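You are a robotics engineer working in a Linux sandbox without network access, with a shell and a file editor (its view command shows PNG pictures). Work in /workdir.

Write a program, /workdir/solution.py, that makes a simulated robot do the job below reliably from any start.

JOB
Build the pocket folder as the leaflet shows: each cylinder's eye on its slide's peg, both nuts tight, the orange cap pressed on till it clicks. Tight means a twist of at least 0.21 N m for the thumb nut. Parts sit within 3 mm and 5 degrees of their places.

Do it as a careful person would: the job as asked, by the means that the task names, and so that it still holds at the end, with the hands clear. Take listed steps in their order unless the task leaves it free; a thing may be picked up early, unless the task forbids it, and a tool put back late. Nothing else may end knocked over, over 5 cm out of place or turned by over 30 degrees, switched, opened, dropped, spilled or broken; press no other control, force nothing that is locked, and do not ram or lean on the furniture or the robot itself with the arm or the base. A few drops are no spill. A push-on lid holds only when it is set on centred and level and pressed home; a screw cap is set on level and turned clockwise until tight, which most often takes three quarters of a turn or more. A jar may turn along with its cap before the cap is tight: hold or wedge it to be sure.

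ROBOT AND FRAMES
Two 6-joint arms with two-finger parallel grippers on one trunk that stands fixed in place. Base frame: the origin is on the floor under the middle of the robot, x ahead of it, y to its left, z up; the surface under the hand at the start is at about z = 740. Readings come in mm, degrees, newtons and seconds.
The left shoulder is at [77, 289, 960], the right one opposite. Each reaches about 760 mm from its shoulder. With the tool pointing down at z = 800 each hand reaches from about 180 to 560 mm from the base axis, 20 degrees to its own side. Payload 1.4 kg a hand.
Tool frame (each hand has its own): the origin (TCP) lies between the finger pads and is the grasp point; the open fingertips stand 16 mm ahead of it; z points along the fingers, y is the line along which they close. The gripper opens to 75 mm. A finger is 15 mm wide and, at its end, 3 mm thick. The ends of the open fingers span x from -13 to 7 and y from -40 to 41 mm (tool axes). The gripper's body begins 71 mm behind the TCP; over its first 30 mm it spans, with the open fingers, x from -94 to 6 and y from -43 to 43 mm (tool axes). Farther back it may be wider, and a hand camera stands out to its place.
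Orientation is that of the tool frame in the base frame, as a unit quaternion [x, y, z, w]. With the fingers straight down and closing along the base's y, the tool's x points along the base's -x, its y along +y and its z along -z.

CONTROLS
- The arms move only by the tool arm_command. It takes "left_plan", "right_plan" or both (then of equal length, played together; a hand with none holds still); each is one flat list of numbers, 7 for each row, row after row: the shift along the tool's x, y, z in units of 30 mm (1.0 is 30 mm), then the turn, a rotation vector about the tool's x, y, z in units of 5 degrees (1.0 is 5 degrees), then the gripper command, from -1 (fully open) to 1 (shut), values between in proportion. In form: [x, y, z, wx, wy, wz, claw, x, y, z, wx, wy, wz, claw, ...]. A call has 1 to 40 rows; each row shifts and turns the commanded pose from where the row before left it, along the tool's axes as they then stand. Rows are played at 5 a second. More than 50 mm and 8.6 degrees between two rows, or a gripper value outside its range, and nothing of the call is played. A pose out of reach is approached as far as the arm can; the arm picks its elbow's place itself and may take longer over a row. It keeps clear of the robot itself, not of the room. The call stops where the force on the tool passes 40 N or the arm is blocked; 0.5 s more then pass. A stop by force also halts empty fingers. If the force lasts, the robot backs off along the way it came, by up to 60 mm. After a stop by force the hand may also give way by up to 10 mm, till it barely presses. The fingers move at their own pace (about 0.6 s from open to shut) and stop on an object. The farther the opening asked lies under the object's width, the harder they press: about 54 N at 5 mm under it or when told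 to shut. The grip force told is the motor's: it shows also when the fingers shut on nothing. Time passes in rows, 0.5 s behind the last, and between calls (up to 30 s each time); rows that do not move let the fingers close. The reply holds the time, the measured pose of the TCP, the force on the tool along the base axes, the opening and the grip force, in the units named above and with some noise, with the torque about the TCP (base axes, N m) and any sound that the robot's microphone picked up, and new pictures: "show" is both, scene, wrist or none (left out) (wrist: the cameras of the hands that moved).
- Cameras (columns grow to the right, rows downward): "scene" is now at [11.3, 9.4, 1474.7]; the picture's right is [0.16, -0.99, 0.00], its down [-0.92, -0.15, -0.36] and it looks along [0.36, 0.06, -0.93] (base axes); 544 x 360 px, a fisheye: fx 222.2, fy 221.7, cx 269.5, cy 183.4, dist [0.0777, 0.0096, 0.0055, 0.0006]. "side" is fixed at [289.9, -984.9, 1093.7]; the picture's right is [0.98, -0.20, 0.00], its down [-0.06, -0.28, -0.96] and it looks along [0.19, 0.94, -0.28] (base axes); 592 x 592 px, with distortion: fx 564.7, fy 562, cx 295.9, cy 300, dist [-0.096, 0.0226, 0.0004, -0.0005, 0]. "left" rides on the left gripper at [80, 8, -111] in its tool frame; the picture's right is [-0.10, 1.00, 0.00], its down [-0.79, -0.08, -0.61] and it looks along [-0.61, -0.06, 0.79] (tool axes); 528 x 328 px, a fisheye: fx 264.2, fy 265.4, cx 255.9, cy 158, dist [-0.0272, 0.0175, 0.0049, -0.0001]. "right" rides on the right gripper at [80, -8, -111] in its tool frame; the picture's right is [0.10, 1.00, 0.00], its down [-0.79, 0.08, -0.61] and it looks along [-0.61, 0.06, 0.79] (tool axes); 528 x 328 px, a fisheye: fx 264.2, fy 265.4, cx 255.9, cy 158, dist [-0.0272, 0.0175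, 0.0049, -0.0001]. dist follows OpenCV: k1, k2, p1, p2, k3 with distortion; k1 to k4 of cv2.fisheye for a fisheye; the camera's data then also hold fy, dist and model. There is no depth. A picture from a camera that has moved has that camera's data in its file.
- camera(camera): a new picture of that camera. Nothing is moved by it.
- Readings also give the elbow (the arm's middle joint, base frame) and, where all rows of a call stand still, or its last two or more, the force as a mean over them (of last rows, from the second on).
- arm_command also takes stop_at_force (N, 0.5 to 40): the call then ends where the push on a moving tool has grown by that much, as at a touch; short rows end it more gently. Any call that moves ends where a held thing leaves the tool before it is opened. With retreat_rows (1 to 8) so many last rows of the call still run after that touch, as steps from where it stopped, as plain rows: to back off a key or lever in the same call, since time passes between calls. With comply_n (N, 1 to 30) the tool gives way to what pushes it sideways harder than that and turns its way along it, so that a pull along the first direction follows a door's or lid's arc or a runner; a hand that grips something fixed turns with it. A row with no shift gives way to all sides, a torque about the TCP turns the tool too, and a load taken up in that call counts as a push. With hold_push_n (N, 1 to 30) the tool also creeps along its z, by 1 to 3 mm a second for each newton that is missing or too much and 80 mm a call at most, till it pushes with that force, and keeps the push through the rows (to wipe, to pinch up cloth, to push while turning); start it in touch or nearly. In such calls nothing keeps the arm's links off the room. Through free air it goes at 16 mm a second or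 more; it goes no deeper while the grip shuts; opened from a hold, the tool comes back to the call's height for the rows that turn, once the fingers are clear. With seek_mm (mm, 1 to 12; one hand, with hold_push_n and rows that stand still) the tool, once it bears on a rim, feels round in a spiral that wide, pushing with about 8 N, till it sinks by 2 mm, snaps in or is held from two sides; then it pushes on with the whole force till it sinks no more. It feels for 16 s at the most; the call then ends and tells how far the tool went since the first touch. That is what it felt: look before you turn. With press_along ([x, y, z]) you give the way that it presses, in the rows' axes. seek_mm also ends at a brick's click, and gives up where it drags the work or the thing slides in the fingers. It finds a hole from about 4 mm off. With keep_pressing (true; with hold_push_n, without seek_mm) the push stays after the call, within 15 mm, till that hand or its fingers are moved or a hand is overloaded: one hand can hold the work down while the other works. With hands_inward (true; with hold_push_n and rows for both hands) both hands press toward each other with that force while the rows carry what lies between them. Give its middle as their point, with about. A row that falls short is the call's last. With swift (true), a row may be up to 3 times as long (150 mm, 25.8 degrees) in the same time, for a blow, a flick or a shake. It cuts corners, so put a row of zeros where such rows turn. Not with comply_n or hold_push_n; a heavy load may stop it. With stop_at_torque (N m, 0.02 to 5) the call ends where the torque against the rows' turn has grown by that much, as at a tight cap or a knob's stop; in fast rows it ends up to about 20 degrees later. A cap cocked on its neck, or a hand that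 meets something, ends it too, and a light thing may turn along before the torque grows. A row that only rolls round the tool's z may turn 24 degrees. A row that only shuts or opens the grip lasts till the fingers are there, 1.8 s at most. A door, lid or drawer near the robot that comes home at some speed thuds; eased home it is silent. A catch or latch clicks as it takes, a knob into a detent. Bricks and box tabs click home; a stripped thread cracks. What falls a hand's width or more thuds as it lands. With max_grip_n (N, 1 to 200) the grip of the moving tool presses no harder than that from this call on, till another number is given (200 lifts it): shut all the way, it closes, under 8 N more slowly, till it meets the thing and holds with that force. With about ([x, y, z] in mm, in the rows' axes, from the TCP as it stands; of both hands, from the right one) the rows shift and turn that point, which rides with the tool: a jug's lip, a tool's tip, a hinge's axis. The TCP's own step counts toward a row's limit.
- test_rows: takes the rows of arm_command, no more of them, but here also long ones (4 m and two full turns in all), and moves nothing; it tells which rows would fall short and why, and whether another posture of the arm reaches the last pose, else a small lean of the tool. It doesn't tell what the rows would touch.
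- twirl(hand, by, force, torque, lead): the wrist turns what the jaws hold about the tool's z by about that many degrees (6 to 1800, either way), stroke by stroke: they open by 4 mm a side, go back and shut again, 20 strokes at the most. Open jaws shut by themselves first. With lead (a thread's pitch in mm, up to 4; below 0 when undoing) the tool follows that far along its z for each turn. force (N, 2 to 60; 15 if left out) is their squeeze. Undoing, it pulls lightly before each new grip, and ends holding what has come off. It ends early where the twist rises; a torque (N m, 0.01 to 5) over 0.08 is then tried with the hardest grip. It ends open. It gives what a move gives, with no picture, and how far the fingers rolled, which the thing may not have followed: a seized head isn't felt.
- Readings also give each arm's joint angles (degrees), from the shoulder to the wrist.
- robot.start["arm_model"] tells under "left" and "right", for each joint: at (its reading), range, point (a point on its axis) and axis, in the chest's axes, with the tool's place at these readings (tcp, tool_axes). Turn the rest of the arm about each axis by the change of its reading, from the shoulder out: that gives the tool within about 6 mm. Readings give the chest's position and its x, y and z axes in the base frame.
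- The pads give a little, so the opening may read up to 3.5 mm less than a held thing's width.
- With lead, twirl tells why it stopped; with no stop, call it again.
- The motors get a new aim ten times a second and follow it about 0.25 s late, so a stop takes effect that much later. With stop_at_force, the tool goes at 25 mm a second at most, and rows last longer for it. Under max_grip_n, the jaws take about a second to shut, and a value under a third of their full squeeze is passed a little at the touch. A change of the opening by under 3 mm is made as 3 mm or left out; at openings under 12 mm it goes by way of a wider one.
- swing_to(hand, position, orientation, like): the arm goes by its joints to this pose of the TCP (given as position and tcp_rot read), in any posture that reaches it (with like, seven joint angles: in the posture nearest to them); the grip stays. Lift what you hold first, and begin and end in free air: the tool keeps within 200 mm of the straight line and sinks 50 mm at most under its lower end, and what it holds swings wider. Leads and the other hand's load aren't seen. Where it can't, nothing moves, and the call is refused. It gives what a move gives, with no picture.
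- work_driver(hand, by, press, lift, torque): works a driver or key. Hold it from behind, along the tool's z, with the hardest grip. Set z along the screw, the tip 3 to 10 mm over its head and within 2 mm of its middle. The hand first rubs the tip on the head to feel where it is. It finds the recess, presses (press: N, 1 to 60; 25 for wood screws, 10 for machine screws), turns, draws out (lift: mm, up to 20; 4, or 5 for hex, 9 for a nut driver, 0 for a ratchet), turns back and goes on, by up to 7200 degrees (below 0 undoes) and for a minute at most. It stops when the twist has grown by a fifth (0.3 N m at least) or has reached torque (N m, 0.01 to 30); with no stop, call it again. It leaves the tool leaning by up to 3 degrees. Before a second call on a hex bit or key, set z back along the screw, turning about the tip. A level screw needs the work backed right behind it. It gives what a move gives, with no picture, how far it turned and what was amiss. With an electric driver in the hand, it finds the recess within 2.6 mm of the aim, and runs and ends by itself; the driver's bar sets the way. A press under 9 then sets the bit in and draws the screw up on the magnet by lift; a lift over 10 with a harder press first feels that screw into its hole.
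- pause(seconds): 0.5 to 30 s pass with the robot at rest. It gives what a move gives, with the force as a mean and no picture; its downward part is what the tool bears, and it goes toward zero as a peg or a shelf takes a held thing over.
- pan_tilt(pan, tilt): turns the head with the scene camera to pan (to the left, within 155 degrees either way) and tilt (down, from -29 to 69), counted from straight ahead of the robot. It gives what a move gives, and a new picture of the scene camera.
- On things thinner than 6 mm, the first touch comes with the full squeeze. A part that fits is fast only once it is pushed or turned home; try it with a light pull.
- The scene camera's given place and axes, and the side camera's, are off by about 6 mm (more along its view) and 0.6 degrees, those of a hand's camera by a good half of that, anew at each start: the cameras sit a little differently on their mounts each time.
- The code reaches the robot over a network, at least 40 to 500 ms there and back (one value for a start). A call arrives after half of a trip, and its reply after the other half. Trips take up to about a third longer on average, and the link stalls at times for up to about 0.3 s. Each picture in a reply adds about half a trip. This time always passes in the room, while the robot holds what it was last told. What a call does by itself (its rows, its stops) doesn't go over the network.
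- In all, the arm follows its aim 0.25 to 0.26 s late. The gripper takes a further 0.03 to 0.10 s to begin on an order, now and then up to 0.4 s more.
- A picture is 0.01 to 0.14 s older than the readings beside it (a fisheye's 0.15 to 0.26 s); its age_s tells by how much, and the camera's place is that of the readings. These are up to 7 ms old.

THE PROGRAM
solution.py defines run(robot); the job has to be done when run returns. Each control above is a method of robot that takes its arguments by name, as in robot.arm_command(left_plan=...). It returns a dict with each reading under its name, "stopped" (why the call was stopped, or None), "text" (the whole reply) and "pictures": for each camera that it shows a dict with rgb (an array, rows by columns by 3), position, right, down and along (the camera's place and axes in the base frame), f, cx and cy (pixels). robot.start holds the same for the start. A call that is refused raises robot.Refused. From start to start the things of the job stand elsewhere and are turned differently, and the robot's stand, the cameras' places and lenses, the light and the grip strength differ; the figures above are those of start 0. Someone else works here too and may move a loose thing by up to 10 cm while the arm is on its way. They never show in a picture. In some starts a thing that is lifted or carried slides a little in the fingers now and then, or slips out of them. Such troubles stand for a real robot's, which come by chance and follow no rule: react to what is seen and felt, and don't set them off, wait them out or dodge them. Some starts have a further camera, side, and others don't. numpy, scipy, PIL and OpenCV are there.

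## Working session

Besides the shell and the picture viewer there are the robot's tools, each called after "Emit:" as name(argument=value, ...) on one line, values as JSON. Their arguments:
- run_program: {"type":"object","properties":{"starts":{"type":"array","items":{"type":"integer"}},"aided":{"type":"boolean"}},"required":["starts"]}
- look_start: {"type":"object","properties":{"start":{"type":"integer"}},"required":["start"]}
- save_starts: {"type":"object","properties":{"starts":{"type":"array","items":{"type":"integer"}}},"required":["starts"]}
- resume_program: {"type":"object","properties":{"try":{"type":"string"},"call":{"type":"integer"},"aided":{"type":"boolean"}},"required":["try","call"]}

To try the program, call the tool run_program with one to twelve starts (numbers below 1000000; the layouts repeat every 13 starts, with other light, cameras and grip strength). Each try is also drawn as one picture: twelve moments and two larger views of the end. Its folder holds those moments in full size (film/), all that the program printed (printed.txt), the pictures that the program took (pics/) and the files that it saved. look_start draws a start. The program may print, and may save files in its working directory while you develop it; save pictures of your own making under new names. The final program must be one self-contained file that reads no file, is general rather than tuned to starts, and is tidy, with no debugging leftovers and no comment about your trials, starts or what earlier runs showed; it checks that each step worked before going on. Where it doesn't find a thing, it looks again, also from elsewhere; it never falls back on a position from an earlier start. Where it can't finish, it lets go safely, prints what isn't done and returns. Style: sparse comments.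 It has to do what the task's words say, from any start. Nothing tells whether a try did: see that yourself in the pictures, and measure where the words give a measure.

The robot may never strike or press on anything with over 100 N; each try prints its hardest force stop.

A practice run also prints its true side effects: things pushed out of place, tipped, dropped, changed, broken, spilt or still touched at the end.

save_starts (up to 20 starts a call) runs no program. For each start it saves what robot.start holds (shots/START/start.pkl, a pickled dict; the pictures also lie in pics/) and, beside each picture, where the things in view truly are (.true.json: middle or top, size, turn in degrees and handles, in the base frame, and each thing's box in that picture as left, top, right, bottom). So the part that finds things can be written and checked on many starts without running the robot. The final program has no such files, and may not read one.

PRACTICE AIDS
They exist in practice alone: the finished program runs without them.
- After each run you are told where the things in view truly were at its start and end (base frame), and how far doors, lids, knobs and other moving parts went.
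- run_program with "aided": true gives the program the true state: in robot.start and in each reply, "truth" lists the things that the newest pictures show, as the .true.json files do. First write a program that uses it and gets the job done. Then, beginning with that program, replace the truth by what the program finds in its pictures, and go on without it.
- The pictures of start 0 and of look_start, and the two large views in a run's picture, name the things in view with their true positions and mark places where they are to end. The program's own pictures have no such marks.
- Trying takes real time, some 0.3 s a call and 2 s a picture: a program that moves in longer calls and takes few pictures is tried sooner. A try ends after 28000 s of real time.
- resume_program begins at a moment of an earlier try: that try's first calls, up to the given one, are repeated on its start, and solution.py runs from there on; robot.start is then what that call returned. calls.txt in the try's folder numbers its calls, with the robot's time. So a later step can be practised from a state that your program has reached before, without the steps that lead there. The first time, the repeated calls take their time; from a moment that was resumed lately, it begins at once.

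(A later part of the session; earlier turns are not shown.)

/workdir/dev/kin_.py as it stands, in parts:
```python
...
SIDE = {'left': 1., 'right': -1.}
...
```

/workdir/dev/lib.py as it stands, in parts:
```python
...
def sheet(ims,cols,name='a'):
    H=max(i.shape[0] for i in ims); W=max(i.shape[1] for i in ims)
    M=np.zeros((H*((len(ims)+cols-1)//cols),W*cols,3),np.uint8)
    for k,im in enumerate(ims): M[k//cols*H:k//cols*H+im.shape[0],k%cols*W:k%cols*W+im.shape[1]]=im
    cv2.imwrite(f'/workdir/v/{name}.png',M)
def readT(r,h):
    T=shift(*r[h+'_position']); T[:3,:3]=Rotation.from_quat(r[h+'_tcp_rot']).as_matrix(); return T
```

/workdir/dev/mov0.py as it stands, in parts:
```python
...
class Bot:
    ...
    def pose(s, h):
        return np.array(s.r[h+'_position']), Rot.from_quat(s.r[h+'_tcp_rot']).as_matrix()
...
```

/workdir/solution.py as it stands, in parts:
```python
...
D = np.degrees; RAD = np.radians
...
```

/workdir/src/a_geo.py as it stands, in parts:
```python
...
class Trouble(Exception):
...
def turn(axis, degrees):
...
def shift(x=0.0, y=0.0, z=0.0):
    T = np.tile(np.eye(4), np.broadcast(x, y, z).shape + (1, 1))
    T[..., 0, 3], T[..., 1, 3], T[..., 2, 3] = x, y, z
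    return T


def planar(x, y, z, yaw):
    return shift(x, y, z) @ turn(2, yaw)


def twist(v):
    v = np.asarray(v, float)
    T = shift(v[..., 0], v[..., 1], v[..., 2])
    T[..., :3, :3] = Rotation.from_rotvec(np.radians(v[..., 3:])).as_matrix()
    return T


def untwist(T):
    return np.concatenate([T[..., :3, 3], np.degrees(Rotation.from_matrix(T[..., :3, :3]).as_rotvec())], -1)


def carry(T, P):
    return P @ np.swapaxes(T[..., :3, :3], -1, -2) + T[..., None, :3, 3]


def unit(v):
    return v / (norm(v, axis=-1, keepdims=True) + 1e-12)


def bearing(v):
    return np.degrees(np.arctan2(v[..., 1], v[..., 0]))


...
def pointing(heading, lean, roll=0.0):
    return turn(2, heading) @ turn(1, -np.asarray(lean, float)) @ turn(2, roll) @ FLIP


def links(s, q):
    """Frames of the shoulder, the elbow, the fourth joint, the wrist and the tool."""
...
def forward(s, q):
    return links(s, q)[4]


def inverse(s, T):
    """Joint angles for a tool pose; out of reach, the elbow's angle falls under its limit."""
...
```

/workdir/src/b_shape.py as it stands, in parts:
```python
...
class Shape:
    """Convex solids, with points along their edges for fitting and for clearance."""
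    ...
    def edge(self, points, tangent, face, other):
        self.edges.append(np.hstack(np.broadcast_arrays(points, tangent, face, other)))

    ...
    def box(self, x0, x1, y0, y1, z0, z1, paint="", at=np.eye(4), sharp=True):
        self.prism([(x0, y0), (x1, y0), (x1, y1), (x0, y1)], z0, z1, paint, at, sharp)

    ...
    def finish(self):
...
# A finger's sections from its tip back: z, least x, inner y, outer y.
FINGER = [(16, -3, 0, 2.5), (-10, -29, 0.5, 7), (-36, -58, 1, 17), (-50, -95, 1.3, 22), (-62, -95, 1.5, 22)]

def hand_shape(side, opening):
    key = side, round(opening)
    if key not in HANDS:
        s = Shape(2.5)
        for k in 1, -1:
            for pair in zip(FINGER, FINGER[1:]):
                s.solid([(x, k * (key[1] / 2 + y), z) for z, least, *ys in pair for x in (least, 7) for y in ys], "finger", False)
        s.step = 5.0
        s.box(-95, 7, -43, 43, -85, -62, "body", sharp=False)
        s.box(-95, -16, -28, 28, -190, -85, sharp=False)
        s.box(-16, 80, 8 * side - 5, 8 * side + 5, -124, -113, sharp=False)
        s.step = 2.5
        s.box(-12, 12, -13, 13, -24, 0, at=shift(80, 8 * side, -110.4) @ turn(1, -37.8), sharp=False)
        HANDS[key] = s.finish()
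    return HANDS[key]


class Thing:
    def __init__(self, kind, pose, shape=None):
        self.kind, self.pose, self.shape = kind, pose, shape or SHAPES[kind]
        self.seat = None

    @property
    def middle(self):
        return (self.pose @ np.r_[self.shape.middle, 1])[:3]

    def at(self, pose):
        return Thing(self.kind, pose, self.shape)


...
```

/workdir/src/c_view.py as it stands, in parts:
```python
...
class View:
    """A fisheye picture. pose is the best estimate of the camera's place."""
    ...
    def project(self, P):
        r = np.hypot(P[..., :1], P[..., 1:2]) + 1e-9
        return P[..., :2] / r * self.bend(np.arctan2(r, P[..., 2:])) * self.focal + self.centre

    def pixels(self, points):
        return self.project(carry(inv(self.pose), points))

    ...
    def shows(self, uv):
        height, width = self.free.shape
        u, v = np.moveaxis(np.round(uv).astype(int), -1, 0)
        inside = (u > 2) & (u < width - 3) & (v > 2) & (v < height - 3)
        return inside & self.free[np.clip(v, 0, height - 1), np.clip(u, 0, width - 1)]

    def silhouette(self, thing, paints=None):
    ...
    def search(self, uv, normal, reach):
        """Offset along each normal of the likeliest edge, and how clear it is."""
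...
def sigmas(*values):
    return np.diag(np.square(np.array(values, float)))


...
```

View /workdir/v/a.png

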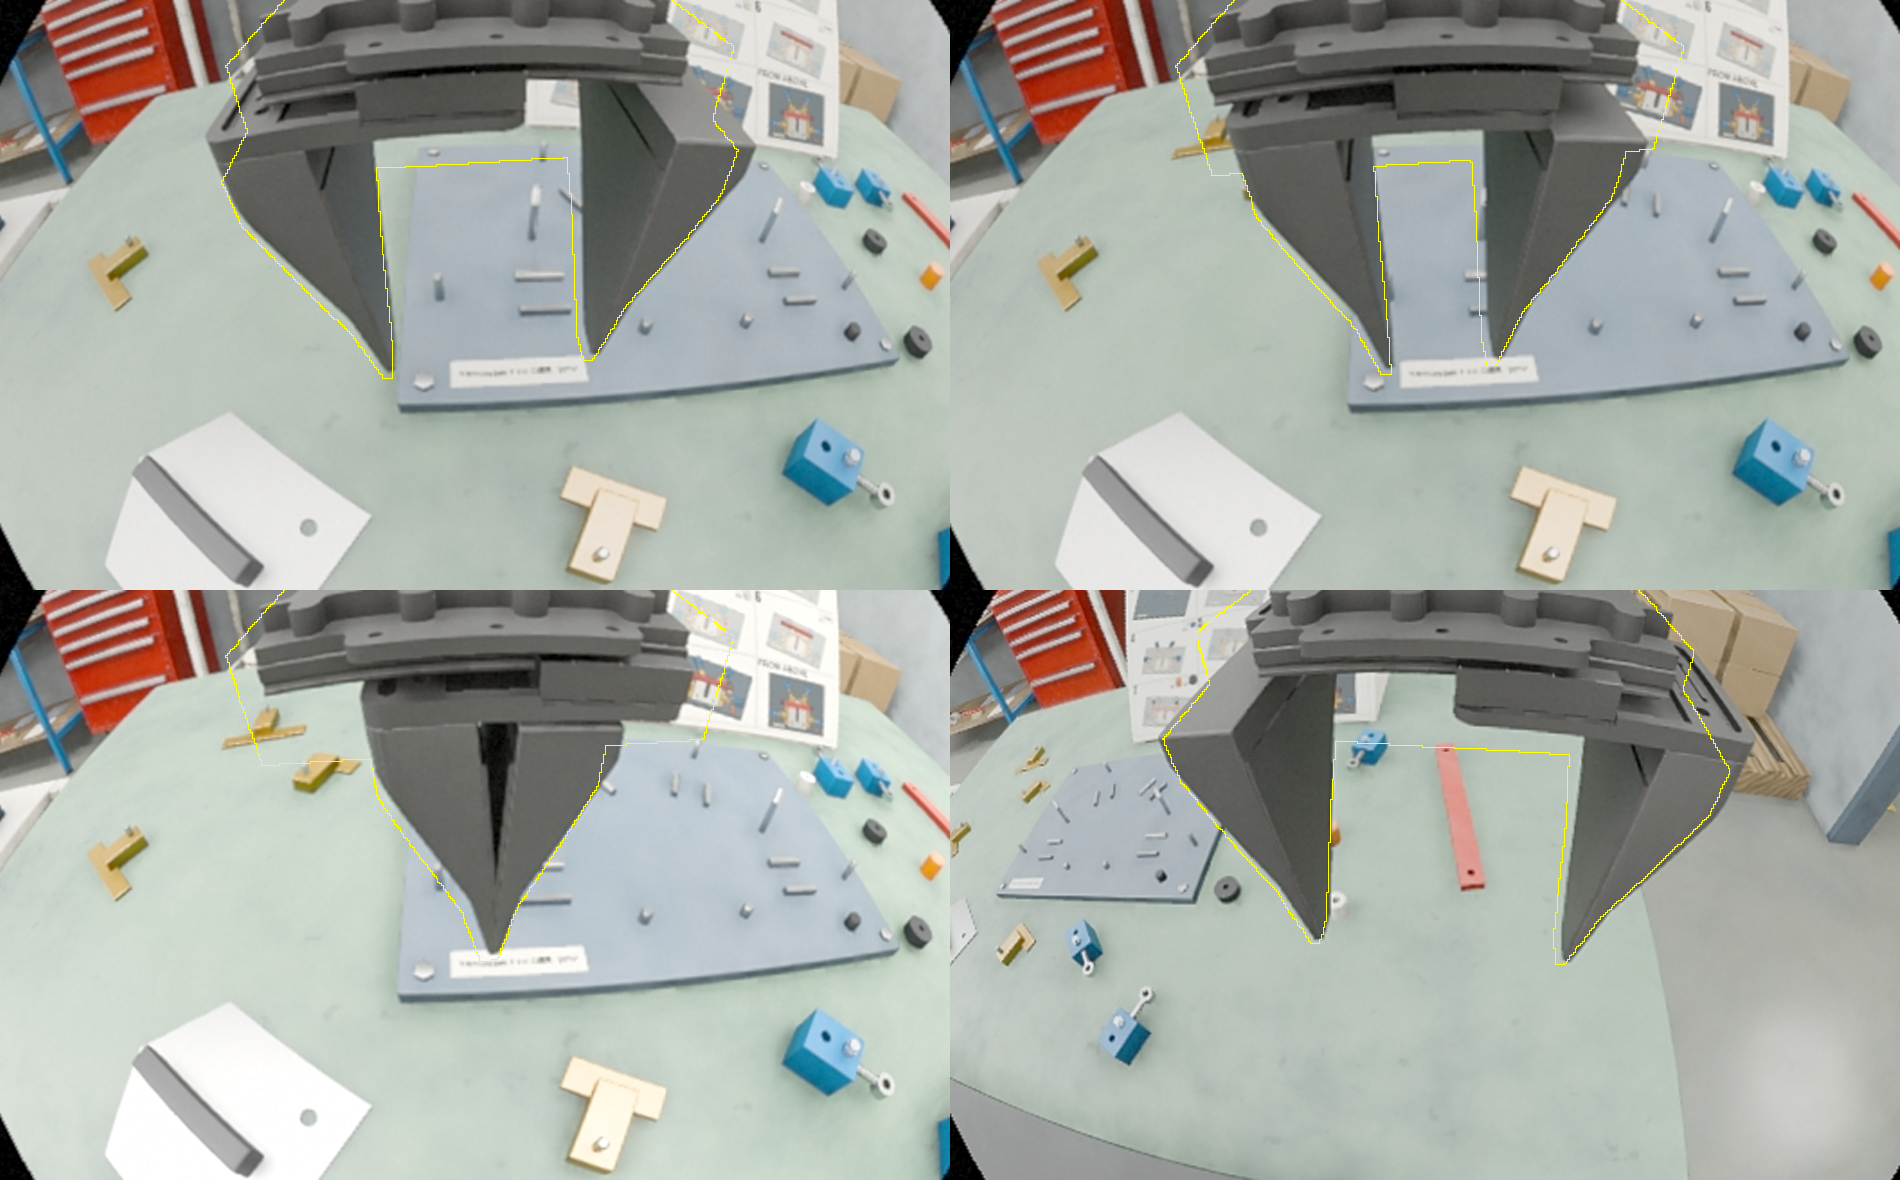

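```bash
cd /workdir/dev; cat > f2.py <<'E'
from lib import *
from scipy.optimize import least_squares
L=pickle.load(open('../runs/006_start0/log.pkl','rb'))
data=[]
for s in range(26):
    r=pickle.load(open(f'../shots/{s}/start.pkl','rb'))
    for k,h in enumerate(SIDE): data.append((2*s+k,View(r['pictures'][h]),readT(r,h),r[h+'_grip_width']))
for i in (3,4,5,6): data.append((0,View(L[i]['pictures']['left']),readT(L[i],'left'),L[i]['left_grip_width']))
def lines(g,w):
    inner=[(7,g[0],16),(-3,g[1],16),(-29,g[2],-10),(-58,g[3],-36)]
    outer=[(7,g[4],16),(7,g[5],g[6]),(7,g[7],-25),(7,g[8],-42)]
    P=[];Tn=[]
    for k in (1,-1):
        for pl in (inner,outer,[inner[0],outer[0]]):
            pl=np.array(pl,float)+[0,w/2,0]; pl[:,1]*=k
            for a,b in zip(pl,pl[1:]):
                u=np.linspace(.15,.85,8)[:,None] if len(pl)>2 else np.array([[.4],[.5],[.6]])
                P.append(a+u*(b-a)); Tn.append(np.tile(unit(b-a),(len(u),1)))
    return np.vstack(P),np.vstack(Tn)
g=np.array([0,0,.5,1,2.5,6,-7,12,19.]); X=np.zeros((52,6))
def uvs(v,T,w,g,x):
    P,t=lines(g,w); M=inv(v.pose@twist(x))@T
    uv=v.project(carry(M,P)); return uv,unit((v.project(carry(M,P+.1*t))-uv)[:,::-1]*[1,-1])
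for reach in (9,6,4,3,2,2,2):
    H=np.zeros((9+312,)*2); b=np.zeros(9+312); rs=[]
    for j,v,T,w in data:
        uv,n=uvs(v,T,w,g,X[j]); d,c=v.search(uv,n,reach); W=2*c/(1+(3*d/reach)**2)
        A=np.zeros((len(uv),9+312))
        for i in range(9): A[:,i]=((uvs(v,T,w,g+np.eye(9)[i]*.01,X[j])[0]-uv)*n).sum(1)/.01
        for i in range(6): A[:,9+6*j+i]=((uvs(v,T,w,g,X[j]+np.eye(6)[i]*.01)[0]-uv)*n).sum(1)/.01
        H+=A.T@(A*W[:,None]); b+=A.T@(W*d); rs.append(d)
    pr=np.r_[np.full(9,1e-3),np.tile(1/np.array([2,2,2.5,.35,.35,.35])**2,52)]
    st=np.linalg.solve(H+np.diag(pr),b-pr*np.r_[0*g,X.ravel()]); g+=st[:9]; X+=st[9:].reshape(-1,6)
    print(reach,np.median(np.abs(rs)),g)
print(np.median(rs,0)); print(X.mean(0),X.std(0)); print(X[::2].mean(0),X[1::2].mean(0)); print(X[:6])
ims=[]
for j,v,T,w in [data[k] for k in (0,1,8,15,54,31)]:
    im=cv2.resize(v.rgb[...,::-1],None,fx=2.5,fy=2.5,interpolation=cv2.INTER_CUBIC)
    for u,vv in uvs(v,T,w,g,X[j])[0]: cv2.circle(im,(int((u+.5)*2.5),int((vv+.5)*2.5)),1,(0,0,255),-1)
    ims.append(im[270:720,200:1100])
sheet(ims,2)
E
python f2.py
```

```text
9 2.6155686154961586 [ 0.98 -0.04  0.96  2.12  2.36  7.3  -9.46 13.1  20.59]
6 0.5313322693109512 [  0.5   -0.25   0.97   3.31   2.71   7.57 -11.11  13.3   20.44]
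4 0.17313984781503677 [  0.26  -0.24   0.9    4.02   2.73   7.43 -10.76  13.34  20.44]
3 0.11504730582237244 [  0.25  -0.21   0.92   4.15   2.73   7.45 -10.83  13.34  20.43]
2 0.09801632538437843 [  0.26  -0.18   0.93   4.21   2.76   7.49 -10.87  13.36  20.45]
2 0.093297578394413 [  0.26  -0.17   0.94   4.22   2.77   7.5  -10.87  13.37  20.46]
2 0.09128081426024437 [  0.27  -0.17   0.94   4.23   2.77   7.51 -10.89  13.38  20.46]
[-0.1  -0.08 -0.03  0.01  0.07  0.12  0.21  0.26  0.   -0.03 -0.17 -0.23 -0.28 -0.22 -0.02  0.13  0.24  0.16  0.03 -0.    0.   -0.17  0.    0.    0.   -0.02 -0.01  0.    0.01
  0.   -0.    0.    0.01  0.01 -0.01 -0.01  0.01 -0.01 -0.    0.    0.    0.    0.    0.    0.01  0.    0.    0.01 -0.    0.03  0.08  0.07  0.09  0.02 -0.   -0.05 -0.1  -0.18
 -0.28  0.    0.06  0.15  0.25  0.28  0.12  0.   -0.19 -0.29 -0.14 -0.08  0.    0.04  0.14  0.    0.   -0.02 -0.01  0.02 -0.    0.01  0.    0.01  0.01 -0.01  0.01  0.01 -0.
  0.01  0.    0.    0.01 -0.02  0.01 -0.    0.    0.    0.03  0.01  0.01  0.01 -0.02 -0.04]
[ 0.24 -1.03  0.22  0.11  0.07  0.06] [1.64 1.92 4.03 0.23 0.2  0.24]
[ 0.05 -1.79  0.46  0.16  0.08  0.08] [ 0.43 -0.27 -0.02  0.06  0.06  0.03]
[[ 0.87 -1.99  2.01  0.13  0.2  -0.27]
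 [ 0.72 -0.72  1.32  0.15  0.25 -0.  ]
 [ 0.15 -0.73 -2.73  0.02  0.07  0.03]
 [ 1.24  0.03  1.    0.12  0.09 -0.01]
 [ 0.15 -1.71  3.29 -0.05  0.05  0.38]
 [ 1.87 -1.16  7.37  0.6   0.41  0.54]]
```

View /workdir/v/a.png

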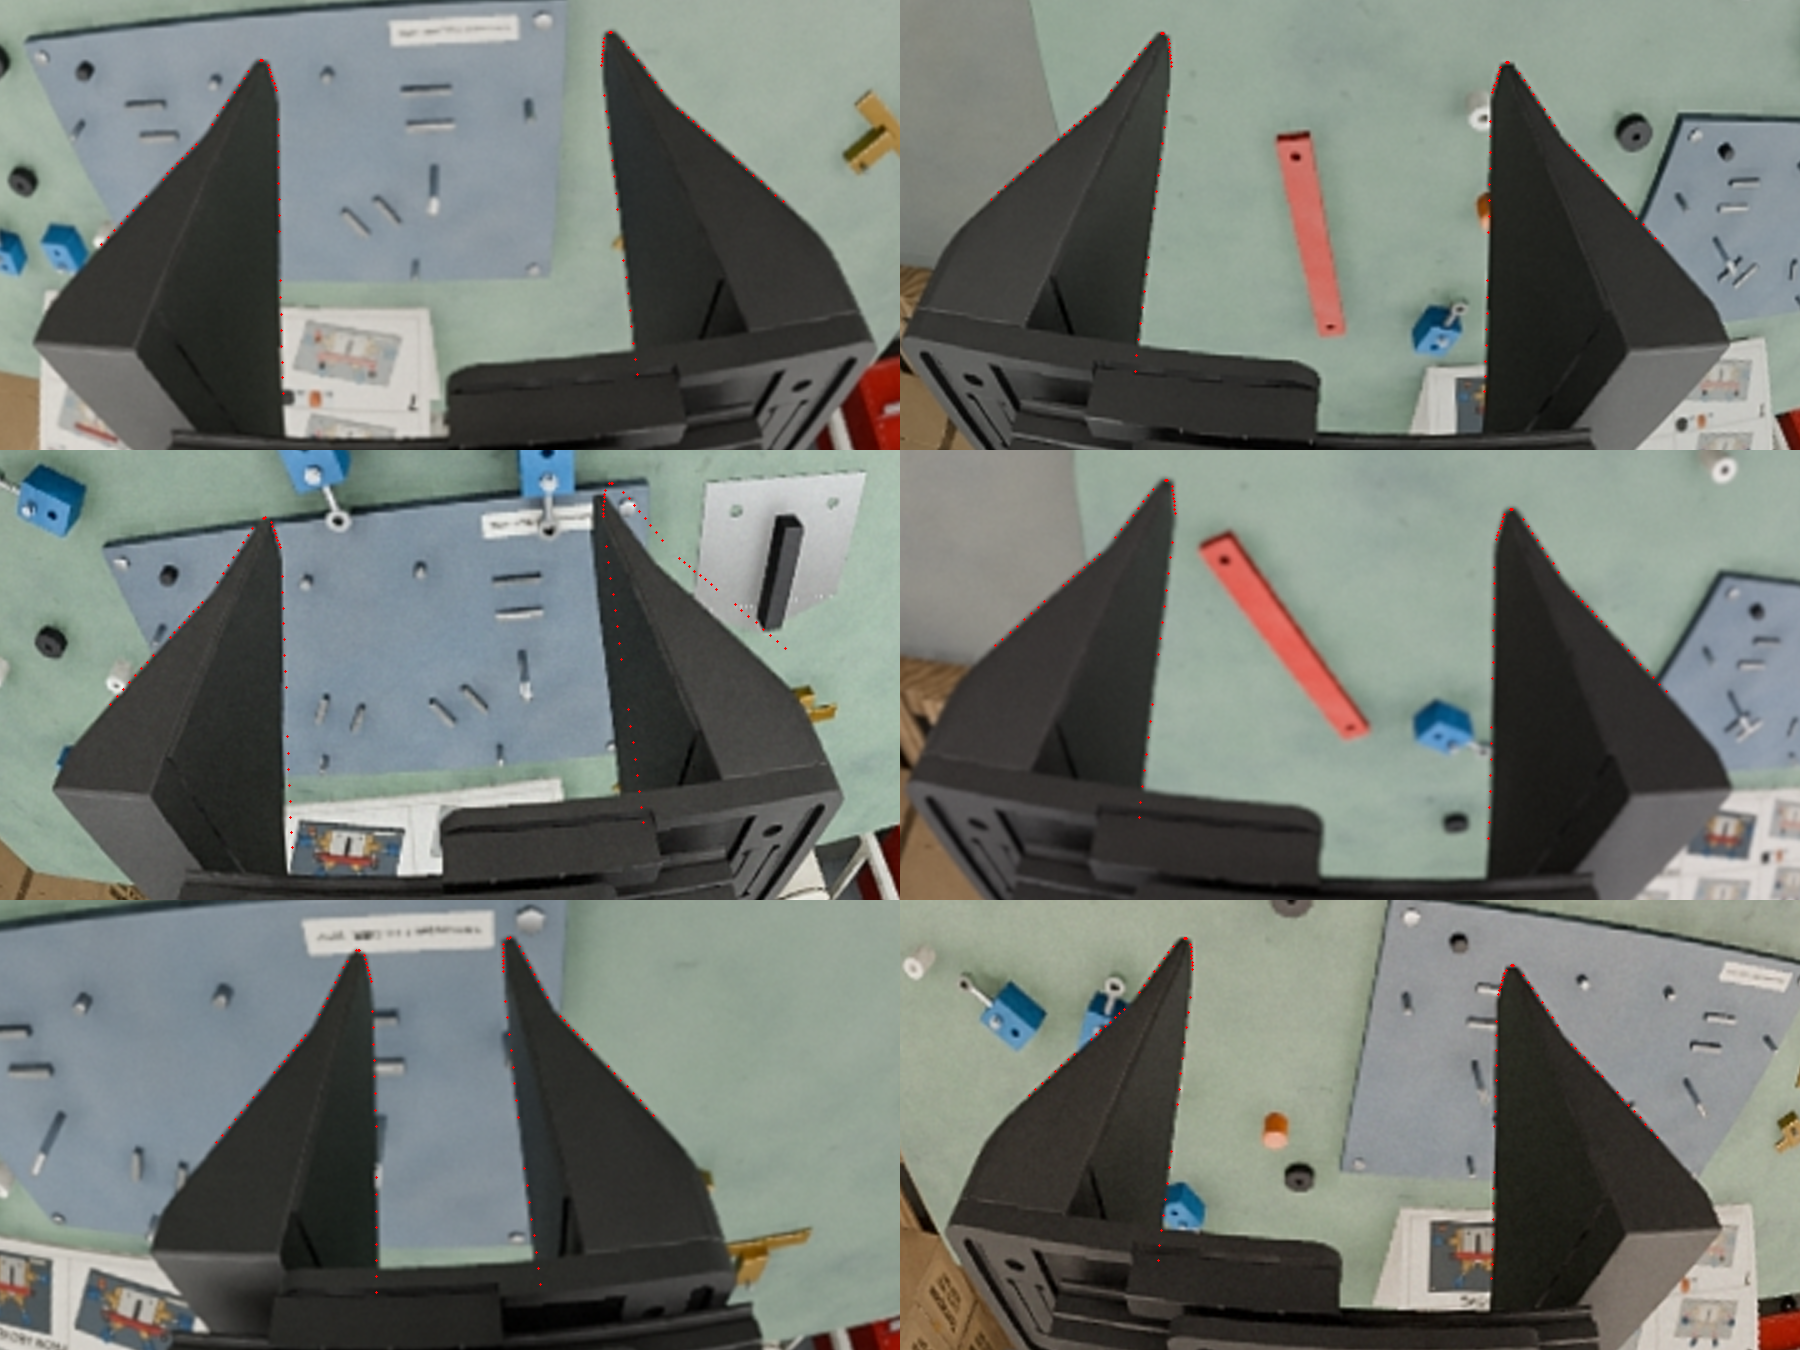

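```bash
cd /workdir/src; python - <<'E'
s=open('b_shape.py').read()
s=s.replace("FINGER = [(16, -3, 0, 2.5), (-10, -29, 0.5, 7), (-36, -58, 1, 17), (-50, -95, 1.3, 22), (-62, -95, 1.5, 22)]",
"FINGER = [(16, -3, 0, 2.8), (-10.9, -30, 0.9, 7.5), (-42, -66, 3, 20.5), (-50, -95, 3, 22), (-68, -95, 3, 22)]")
s=s.replace('s.box(-95, 7, -43, 43, -85, -62, "body", sharp=False)','s.box(-95, 7, -43, 43, -85, -66, "body", sharp=False)')
s=s.replace('''class Thing:''','''def finger_outline(opening):
    """The edges of the fingers that the hand's own camera sees against the room."""
    s = Shape(2.0)
    s.box(-1, 1, -1, 1, -200, -198, sharp=False)
    line = np.array([(-44, 2.6, -23.5), (-29, 0.95, -10), (-3, -0.15, 16), (7, 0.25, 16), (7, 2.8, 16), (7, 7.5, -10.9), (7, 20.5, -42)])
    for k in 1, -1:
        points = (line + [0, opening / 2, 0]) * [1, k, 1]
        for a, b in zip(points, points[1:]):
            s.edge(s.along(a, b, s.step), unit(b - a), -UP, -UP)
    return s.finish()


class Thing:''')
open('b_shape.py','w').write(s)
E
cat > e_arm.py <<'E'
# ---------------------------------------------------------------- arms

class Arm:
    """One arm: its readings, a filter for where it truly is, and moves that allow for friction."""

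    # Filter state: joint offsets, sag, backlash, local joint error, base error, tool error, local shift.
    SPREAD = np.r_[[2.5] * 6, 0, 0.1, 0.15, 0.7, 0.7, 0, [0.3] * 6, [0.2] * 6,
                   12, 12, 10, 0.5, 0.5, 0, 0.7, 0.7, 0.7, 0.3, 0.3, 0.3, [0.5] * 3]
    LOCAL = np.r_[18:24, 36:39]
    BACK_OFF = np.array([1.5, 2.5, 3, 3.5, 3.5, 4.5])

    def __init__(self, robot, name):
        self.robot, self.name, self.side = robot, name, SIDE[name]
        self.x, self.cov = np.zeros(39), sigmas(*self.SPREAD)
        self.slack, self.lag = np.zeros(6), np.array([0.3, 0.7, 0.8, 0.9, 1.1, 1.3]) * [[-1], [1]]
        self.q, self.grip, self.mount, self.held = None, -1.0, None, None
        self.read(robot.start)
        self.aim = self.q

    def read(self, reply):
        self.reply = reply
        self.reading = shift(*reply[self.name + "_position"])
        self.reading[:3, :3] = Rotation.from_quat(reply[self.name + "_tcp_rot"]).as_matrix()
        self.opening = reply[self.name + "_grip_width"]
        q = np.delete(reply[self.name + "_joint angles"], 2)
        errors = untwist(inv(self.reading) @ forward(self.side, q + np.vstack([np.zeros(6), np.eye(6) * 0.01])))
        errors /= [0.08, 0.08, 0.08, 0.04, 0.04, 0.04]
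        J = (errors[1:] - errors[0]).T / 0.01
        q = q - np.linalg.solve(J.T @ J + np.eye(6) / 0.035 ** 2, J.T @ errors[0])
        if self.q is not None:
            keep = np.ones(39)
            keep[self.LOCAL] = np.exp(-(norm(q - self.q) + 0.1) / 40)
            self.x = self.x * keep
            self.cov = self.cov * np.outer(keep, keep) + np.diag((1 - keep ** 2) * self.SPREAD ** 2)
        self.q = q

    def load(self, q):
        """Torques of the arm's own weight, in N m."""
        shoulder, elbow, fourth, wrist, tool = links(self.side, q)
        at = [T[..., :3, 3] for T in (shoulder, elbow, fourth, wrist)] + [(tool @ [-44, 0, -96, 1])[..., :3]]
        masses = [(1.5, (at[0] + at[1]) / 2), (1.0, (at[1] + at[2]) / 2), (0.45, at[2]), (0.4, at[3]), (0.7, at[4])]
        torques = np.zeros(np.shape(q))
        axes = [shoulder[..., :3, 1]] * 3 + [wrist[..., :3, 0] * self.side]
        for j, (axis, first) in enumerate(zip(axes, (0, 1, 3, 4))):
            torques[..., j + 1] = sum(m * (np.cross(c - at[j], -UP) * axis).sum(-1) for m, c in masses[first:]) * 0.00981
        return torques

    def errors(self, q, slack, x):
        base = shift(60, 300 * self.side, 960)
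        joints = x[..., :6] + x[..., 6:12] * self.load(q) + x[..., 12:18] * slack + x[..., 18:24]
        return joints, shift(*x[..., 36:].T) @ base @ twist(x[..., 24:30]) @ inv(base), twist(x[..., 30:36])

    def place_of(self, q, slack, x=None):
        joints, base, tool = self.errors(q, slack, self.x if x is None else x)
        return base @ forward(self.side, q + joints) @ tool

    @property
    def pose(self):
        return self.place_of(self.q, self.slack)

    def joints_for(self, T, slack=0):
        _, base, tool = self.errors(self.q, slack, self.x)
        q = true = inverse(self.side, inv(base) @ T @ inv(tool))
        for _ in range(2):
            q = true - self.errors(q, slack, self.x)[0]
        return q

    def camera_slopes(self):
        cameras = self.place_of(self.q, self.slack, self.x + np.vstack([np.zeros(39), np.eye(39) * 0.01])) @ self.mount
        return cameras[0], untwist(inv(cameras[0]) @ cameras[1:]).T / 0.01

    def learn(self, camera, camera_cov):
        """Takes over what a picture told about the camera's place."""
        for final in False, False, True:
            guess, H = self.camera_slopes()
            gain = self.cov @ H.T @ inv(H @ self.cov @ H.T + 1e-8 * np.eye(6))
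            self.x = self.x + gain @ untwist(inv(guess) @ camera)
            if final:
                self.cov = self.cov - gain @ (H @ self.cov @ H.T - camera_cov) @ gain.T
                self.cov = (self.cov + self.cov.T) / 2

    def swing(self, T):
        """Goes by the joints to a pose, which also makes the commanded pose known."""
        aim = self.joints_for(T)
        goal = forward(self.side, aim)
        before = self.q
        self.read(self.robot.swing_to(hand=self.name, position=goal[:3, 3].tolist(), like=np.insert(aim, 2, 0).tolist(),
                                      orientation=Rotation.from_matrix(goal[:3, :3]).as_quat().tolist()))
        self.aim, self.slack = aim, np.clip((self.q - before) / 2, -1, 1)

    def play(self, aims, pace=1.0, still=1, **options):
        """Commands the joints along straight pieces through the given aims."""
        path = [self.aim]
        for aim in aims:
            step = untwist(inv(forward(self.side, path[-1])) @ forward(self.side, aim))
            count = max(norm(step[:3]) / 32, norm(step[3:]) / 6, np.abs(aim - path[-1]).max() / 8) / pace
            path += list(np.linspace(path[-1], aim, int(count) + 2)[1:])
        path = np.array(path + [path[-1]] * still)
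        poses = forward(self.side, path)
        steps = untwist(inv(poses[:-1]) @ poses[1:]) / [30, 30, 30, 5, 5, 5]
        rows = np.c_[steps, np.full(len(steps), self.grip)]
        model = self.q
        for aim in path:
            moved = np.clip(model, aim - self.lag[1], aim - self.lag[0]) - model
            model, self.slack = model + moved, np.clip(self.slack + moved * 3, -1, 1)
        before = self.q
        for first in range(0, len(rows), 40):
            self.read(self.robot.arm_command(**{self.name + "_plan": rows[first:first + 40].ravel().tolist()}, **options))
            if self.reply["stopped"]:
                self.aim = self.q
                raise Trouble("the %s arm was stopped: %s" % (self.name, self.reply["stopped"]))
        self.aim = path[-1]
        return before

    def note_lag(self, way, moved):
        for j in np.flatnonzero(moved):
            self.lag[int(way[j] > 0), j] = self.aim[j] - self.q[j]

    def aim_for(self, q, way):
        return q + np.where(way > 0, self.lag[1], self.lag[0])

    def move(self, T, pace=1.0):
        """Goes to a pose in a straight line of the joints."""
        change = self.joints_for(T) - self.q
        way = np.sign(change)
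        self.play([self.aim_for(self.joints_for(T, way), way)], pace, 2)
        self.note_lag(way, np.abs(change) > 3)

    def arrive(self, T, direction=-UP):
        """Backs every joint off and comes to the pose along a direction, so that friction and backlash repeat."""
        along = self.joints_for(shift(*direction * 10) @ T) - self.joints_for(T)
        way = np.where(np.abs(along) > 0.05, np.sign(along), 1.0)
        aim = self.aim_for(self.joints_for(T, way), way)
        back = way * np.maximum(2.5 * np.abs(along), self.BACK_OFF)
        self.play([aim - back, aim - back, aim - 0.5 * back, aim - 0.15 * back, aim], still=1)
        self.note_lag(way, way)

    def advance(self, T):
        """Carries on to a nearby pose without turning any joint round."""
        self.play([self.aim + self.joints_for(T, self.slack) - self.q], 0.2)

    def look(self, scene, fixed, loose):
        view = View(self.robot.camera(camera=self.name)["pictures"][self.name])
        if self.mount is None:
            fingers = Thing("fingers", self.reading, finger_outline(self.opening))
            fit(view, sigmas(2, 2, 4.5, 0.3, 0.3, 0.3), [fingers], {})
            self.mount = inv(self.reading) @ view.pose
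        view.pose, H = self.camera_slopes()
        hand = Thing("hand", self.pose, hand_shape(self.side, self.opening))
        view.free = cv2.dilate(view.silhouette(hand, ("finger", "body")).astype(np.uint8), np.ones((7, 7))) == 0
        view.guess = view.pose
        cov, support = fit(view, H @ self.cov @ H.T, fixed, loose, scene)
        view.cov, view.support = cov[:6, :6], support
        return view


E
cat > d_find.py <<'E'
# ---------------------------------------------------------------- finding things

def overhead(view, xs, ys, z):
    uv = view.pixels(np.stack(np.broadcast_arrays(xs[:, None], ys[None], z), -1).astype(float))
    return cv2.remap(view.soft, uv.astype(np.float32), None, cv2.INTER_LINEAR), view.shows(uv)


def find_plate(view):
    xs, ys = np.arange(200, 900, 4.0), np.arange(-700, 700, 4.0)
    colours, shown = overhead(view, xs, ys, DECK)
    ratio = (colours + 1) / np.median(colours[shown], axis=0)
    bluish = (ratio[..., 2] > 1.12 * ratio[..., 1]) & (ratio[..., 0] < 1.08) & (ratio[..., 2] > 0.5) & (ratio[..., 0] > 0.35)
    u, v = np.mgrid[-60:61, -60:61] * 4.0
    best = 0, None
    for yaw in range(-45, 46, 3):
        a, b = np.abs(carry(turn(2, -yaw), np.stack([u, v, 0 * u], -1))[..., :2]).transpose(2, 0, 1)
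        inner, outer = (a < 131) & (b < 185), (a < 151) & (b < 205)
        score = cv2.filter2D((bluish & shown).astype(np.float32), -1, (2.0 * inner - outer) / inner.sum())
        i, j = np.unravel_index(score.argmax(), score.shape)
        if score[i, j] > best[0]:
            best = score[i, j], planar(xs[i], ys[j], DECK, yaw)
    return Thing("plate", best[1]) if best[0] > 0.5 else None


E
cat > ../dev/rec.py <<'E'
import pickle, time
np.set_printoptions(precision=2, suppress=True, linewidth=180)
class Rec:
    def __init__(s, robot): s.r=robot; s.start=robot.start; s.Refused=robot.Refused; s.log=[('start',{},robot.start)]
    def __getattr__(s, n):
        if n.startswith('__'): raise AttributeError(n)
        def f(**k):
            r=getattr(s.r,n)(**k); s.log.append((n,k,r)); return r
        return f
E
cat > ../dev/e3.py <<'E'
def park(a): a.swing(shift(300,500*a.side,950)@pointing(40*a.side,0))
def run(robot):
    R=Rec(robot); rng=np.random.default_rng(1); D=[]
    try:
        arms=[Arm(R,h) for h in SIDE]
        for a in arms: park(a)
        head=View(R.pan_tilt(pan=0,tilt=58)['pictures']['scene']); plate=find_plate(head); print(plate.pose[:3,3],bearing(plate.pose[:2,0]))
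        def look(a,tag,goal=None):
            v=a.look([plate],[plate],{}); pred=a.pose; T=v.pose@inv(a.mount)
            D.append(dict(h=a.name,tag=tag,goal=goal,q=a.q,aim=a.aim,slack=a.slack,T=T,pred=pred,cov=v.cov,sup=v.support[plate],i=len(R.log)-1,mount=a.mount,plate=plate.pose))
            e=lambda A,B:np.r_[A[:3,3]-B[:3,3],untwist(A@inv(B))[3:]]
            print(a.name[0],tag,np.array(v.support[plate]),'model',e(T,pred),'read',e(pred,goal) if goal is not None else '','lag',a.aim-a.q)
            if v.support[plate][0]>.5: a.learn(v.pose,v.cov)
        for a in arms:
            s=a.side; c=plate.pose[:3,3]
            for dx,dy,z,hd,ln in [(-170,60,930,-20,0),(-120,130,880,-70,10),(-100,0,860,20,20),(-60,150,850,-50,35)]:
                T=shift(c[0]+dx,c[1]+s*dy,z)@pointing(s*hd,ln); a.move(T); look(a,'cal',T)
            for dx,dy,z,hd,ln in [(-57,110,815,-90,10),(-60,0,815,0,25),(70,60,815,10,45)]:
                T0=shift(c[0]+dx,c[1]+s*dy,z+12)@pointing(s*hd,ln); a.move(shift(z=40)@T0)
                for k in range(5):
                    T=shift(*rng.normal(size=3)*(k>1))@T0; a.arrive(T); look(a,'arr',T)
                for k in range(3):
                    T=shift(z=-3)@T; a.advance(T); look(a,'adv',T)
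                a.move(shift(z=40)@T0)
            park(a)
    finally:
        pickle.dump((R.log,D),open('log.pkl','wb'))
E
cd ..; cat src/[a-y]_*.py dev/rec.py dev/e3.py > solution.py; cd dev; cat > f3.py <<'E'
from lib import *
for s in range(0,26):
    r=pickle.load(open(f'../shots/{s}/start.pkl','rb')); o=[]
    p=find_plate(View(r['pictures']['scene'])); t0=time.time()
    for h in SIDE:
        v=View(r['pictures'][h]); g=v.pose; f=Thing('f',readT(r,h),finger_outline(r[h+'_grip_width']))
        c,sup=fit(v,sigmas(2,2,4.5,.3,.3,.3),[f],{}); o.append((untwist(inv(g)@v.pose),round(sup[f][0],2)))
    print(s,None if p is None else (p.pose[:2,3],bearing(p.pose[:2,0]).round()),*o[0],*o[1],round(time.time()-t0,2))
E
python f3.py
```

```text
0 (array([552., -24.]), np.float64(0.0)) [ 0.94 -1.85  2.18  0.17  0.15 -0.24] 0.99 [ 0.79 -0.69  1.37  0.18  0.23  0.04] 0.98 0.12
1 (array([492., 120.]), np.float64(0.0)) [ 0.18 -0.74 -2.63  0.04  0.06  0.02] 0.99 [1.35 0.01 1.06 0.12 0.05 0.01] 0.99 0.11
2 (array([ 504., -112.]), np.float64(0.0)) [ 0.09 -1.69  3.42 -0.    0.07  0.36] 0.97 [ 4.84 -0.96 -1.69  0.32  0.31  0.21] 0.99 0.1
3 (array([556., -32.]), np.float64(0.0)) [ 3.89 -3.78 -1.95  0.06  0.41 -0.19] 0.98 [ 2.31  0.35  5.63  0.22 -0.03 -0.44] 0.99 0.11
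4 (array([552.,  84.]), np.float64(0.0)) [ 1.26 -3.89 -5.65  0.14  0.36 -0.32] 0.98 [3.89 1.73 5.26 0.06 0.03 0.03] 0.99 0.1
5 (array([540.,  88.]), np.float64(0.0)) [ 2.56 -5.79 -4.92  0.27  0.04 -0.21] 0.98 [ 2.12  1.43  9.01  0.14 -0.13 -0.49] 0.98 0.1
6 (array([536., -36.]), np.float64(0.0)) [ 0.49 -0.2  -0.3  -0.04  0.07 -0.14] 0.97 [-1.42 -2.45  1.94  0.34 -0.1   0.24] 0.99 0.11
7 (array([556.,  12.]), np.float64(0.0)) [-0.45  1.8   3.96 -0.2   0.08  0.15] 0.99 [ 0.59 -0.71  1.25 -0.01 -0.06  0.05] 0.99 0.11
8 (array([512., -12.]), np.float64(0.0)) [ 0.18 -1.37 -1.58  0.14  0.43  0.34] 0.99 [-1.12 -1.68  5.78  0.08 -0.05  0.1 ] 0.99 0.11
9 (array([496., -20.]), np.float64(0.0)) [-2.07 -3.56 -5.7   0.3  -0.19  0.2 ] 0.99 [-1.39 -0.55 -2.11  0.21 -0.2   0.09] 0.98 0.11
10 None [ 0.31 -3.26  6.22  0.43  0.06 -0.2 ] 0.98 [ 1.48  0.79 -2.43  0.41  0.2   0.06] 0.98 0.11
11 (array([532., -80.]), np.float64(0.0)) [ 1.76 -0.75 -3.88  0.31  0.21  0.  ] 0.99 [ 2.26 -1.82  6.28  0.16  0.04 -0.15] 0.98 0.11
12 (array([560., -12.]), np.float64(0.0)) [-0.65 -1.3   4.63  0.34  0.17  0.19] 0.99 [ 3.85  0.81 -3.45  0.25  0.43 -0.03] 0.99 0.12
13 (array([ 544., -116.]), np.float64(0.0)) [-1.29  0.5  -0.51  0.05 -0.19  0.02] 0.97 [ 4.61  2.08  4.76  0.07  0.12 -0.05] 0.99 0.11
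14 (array([500., 132.]), np.float64(0.0)) [-1.8  -2.31  7.45  0.06 -0.2  -0.07] 0.99 [-0.56  3.17  5.2  -0.03  0.01 -0.03] 0.99 0.11
15 None [-3.97 -5.96 -2.55  0.05 -0.19 -0.05] 0.99 [-1.9  -0.52 -6.88  0.15 -0.13  0.08] 0.99 0.11
16 (array([552., -20.]), np.float64(0.0)) [ 3.33 -1.69  0.57  0.24  0.34  0.12] 0.98 [-2.03 -3.92 -0.93  0.17 -0.13  0.29] 0.99 0.11
17 (array([556.,  96.]), np.float64(0.0)) [ 2.45 -3.5  -4.25  0.26  0.16 -0.13] 0.96 [-3.11 -0.84 -0.69 -0.13 -0.23  0.24] 0.99 0.11
18 (array([548.,  76.]), np.float64(0.0)) [-0.62 -4.11  2.01  0.2   0.08 -0.1 ] 0.99 [ 3.01 -2.32 -3.31  0.36  0.16  0.03] 0.99 0.11
19 (array([544., -36.]), np.float64(0.0)) [0.36 1.14 7.64 0.12 0.24 0.25] 0.95 [-0.22  0.34  2.8  -0.24 -0.05  0.02] 0.99 0.1
20 (array([552.,  24.]), np.float64(0.0)) [-0.65 -2.11 -0.3   0.18  0.1   0.05] 0.99 [-1.01  0.87 -3.8  -0.02  0.07  0.14] 0.99 0.11
21 (array([500., -12.]), np.float64(0.0)) [-0.3  -0.62 -3.03  0.42  0.18  0.02] 0.99 [ 1.7  -3.95 -7.48  0.25  0.15  0.14] 0.99 0.1
22 (array([508., -24.]), np.float64(0.0)) [ 2.42 -1.67 -4.08  0.4   0.38 -0.15] 0.99 [ 2.46  0.86  1.43  0.27  0.14 -0.12] 0.98 0.11
23 (array([548.,  -8.]), np.float64(0.0)) [ 2.55 -2.08  0.33  0.13  0.1  -0.24] 0.99 [ 0.87  0.79 -3.06 -0.06  0.    0.  ] 0.99 0.11
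24 (array([540., -84.]), np.float64(0.0)) [-4.37 -4.16  7.72  0.15 -0.13 -0.16] 0.99 [ 0.62  1.95  1.7  -0.02  0.09  0.3 ] 0.99 0.11
25 (array([544., -20.]), np.float64(0.0)) [-1.02  0.11 -3.4   0.11 -0.12  0.15] 0.99 [-0.72 -2.    6.89 -0.11  0.   -0.08] 0.98 0.11
```

Emit:
run_program(starts=[1], aided=true)

```text
start 1: the program crashed; ended at 108 s after 76 calls; force stops 1, the hardest at 40 N; side effects: none; picture: runs/009_start1/film.png
truly, at the start (base frame, mm): pocket template middle [352.0, 427.0, 750.0], turned -14.0 degrees; long folding slide middle [241.0, 270.0, 752.0], turned -131.0 degrees; air cylinder middle [404.0, -146.0, 757.0], turned 167.0 degrees; long folding slide middle [675.0, 568.0, 752.0], turned 78.0 degrees; air cylinder middle [270.0, -22.0, 757.0], turned 65.0 degrees; short folding slide middle [539.0, 464.0, 752.0], turned 4.0 degrees; air cylinder middle [338.0, 91.0, 757.0], turned -153.0 degrees; short folding slide middle [551.0, 385.0, 752.0], turned -167.0 degrees; air cylinder middle [569.0, -233.0, 757.0], turned 134.0 degrees; bridge bar middle [410.0, -382.0, 745.0], turned -117.0 degrees; spacer sleeve middle [374.0, -87.0, 751.0], turned -25.0 degrees; spacer sleeve middle [418.0, -89.0, 751.0], turned -37.0 degrees; thumb nut middle [764.0, -292.0, 747.0], turned 18.0 degrees; thumb nut middle [712.0, -182.0, 747.0], turned -84.0 degrees; size coding cap middle [268.0, -116.0, 752.0], turned 81.0 degrees
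truly, at the end (base frame, mm): pocket template middle [352.0, 427.0, 750.0], turned -14.0 degrees; long folding slide middle [241.0, 270.0, 752.0], turned -131.0 degrees; air cylinder middle [404.0, -146.0, 757.0], turned 167.0 degrees; long folding slide middle [675.0, 568.0, 752.0], turned 78.0 degrees; air cylinder middle [270.0, -22.0, 757.0], turned 65.0 degrees; short folding slide middle [539.0, 464.0, 752.0], turned 4.0 degrees; air cylinder middle [338.0, 91.0, 757.0], turned -153.0 degrees; short folding slide middle [551.0, 385.0, 752.0], turned -167.0 degrees; air cylinder middle [569.0, -233.0, 757.0], turned 134.0 degrees; bridge bar middle [410.0, -382.0, 745.0], turned -117.0 degrees; spacer sleeve middle [374.0, -87.0, 751.0], turned -25.0 degrees; spacer sleeve middle [418.0, -89.0, 751.0], turned -37.0 degrees; thumb nut middle [764.0, -292.0, 747.0], turned 18.0 degrees; thumb nut middle [712.0, -182.0, 747.0], turned -84.0 degrees; size coding cap middle [268.0, -116.0, 752.0], turned 81.0 degrees; leaflet middle [796.0, 88.0, 873.0], turned -90.0 degrees
7  0.03  0.15 -0.02 -0.05  0.01] read [ 1.88 -0.06  1.77  0.06 -0.5  -0.16] lag [ 0.39  1.17  0.61 -0.64  0.76  1.17]
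l arr [  0.74 284.61] model [-0.04  0.05  0.02 -0.01 -0.01  0.01] read [-1.05  0.36  0.32 -0.23  0.25  0.26] lag [ 0.45  1.33  0.59 -1.07  0.83  0.81]
l arr [  0.72 278.4 ] model [-0.1  -0.15  0.02 -0.   -0.   -0.02] read [ 0.67  0.16  0.08  0.02  0.15 -0.04] lag [ 0.5   1.18  0.96 -1.43  0.92  0.88]
l adv [  0.76 289.43] model [ 0.15  0.12 -0.15  0.03 -0.02  0.02] read [-0.17 -0.65  0.3  -0.04  0.08  0.04] lag [ 0.43  1.19  1.09 -1.67  0.89  0.75]
l adv [  0.77 300.18] model [-0.01 -0.06 -0.07  0.01  0.    0.02] read [ 0.4  -0.52  0.54 -0.07 -0.2   0.05] lag [ 0.37  1.23  1.05 -1.49  0.82  0.66]
l adv [  0.78 308.15] model [ 0.2  -0.15  0.1   0.01 -0.02  0.02] read [-0.43 -0.25  0.05 -0.14 -0.4   0.06] lag [ 0.32  1.43  0.43 -0.7   0.76  0.56]
r cal [  0.94 394.94] model [-5.58 -2.47  0.3  -0.36 -1.74  1.2 ] read [ 57.36 -74.92  11.72   1.06   0.26  -8.3 ] lag [ 12.54   9.12 -13.75   5.96  -0.15   5.23]
r cal [  0.88 453.88] model [ 0.33 -4.17 -0.97 -0.17  0.28 -0.15] read [ -6.82 -14.74   0.52  -0.05   0.23   4.94] lag [13.21  2.81 -4.84  0.57 -0.14  4.26]
r cal [  0.92 441.09] model [-0.33 -0.28 -0.88 -0.46  0.34 -0.02] read [ -82.08 -107.44   91.37   -0.78    0.35    0.45] lag [  13.     53.62 -107.27   54.21    0.91    5.38]
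r cal [  0.84 465.58] model [-1.21 -0.89  1.35  0.25 -0.21  0.26] read [ 68.43 -83.59   2.38   1.85   1.68 -12.59] lag [13.39 -0.98  1.63 -2.86  2.46  3.86]
Traceback (most recent call last):
  File "solution.py", line 724, in run
    T=shift(*rng.normal(size=3)*(k>1))@T0; a.arrive(T); look(a,'arr',T)
                                           ~~~~~~~~^^^
  File "solution.py", line 673, in arrive
    self.play([aim - back, aim - back, aim - 0.5 * back, aim - 0.15 * back, aim], still=1)
    ~~~~~~~~~^^^^^^^^^^^^^^^^^^^^^^^^^^^^^^^^^^^^^^^^^^^^^^^^^^^^^^^^^^^^^^^^^^^^^^^^^^^^^
  File "solution.py", line 649, in play
    raise Trouble("the %s arm was stopped: %s" % (self.name, self.reply["stopped"]))
<run_path>.Trouble: the right arm was stopped: stopped in row 5 (right hand): the force on the tool passed its limit at 40 N (the readings are from after the stop); the commanded pose is now the measured one
```

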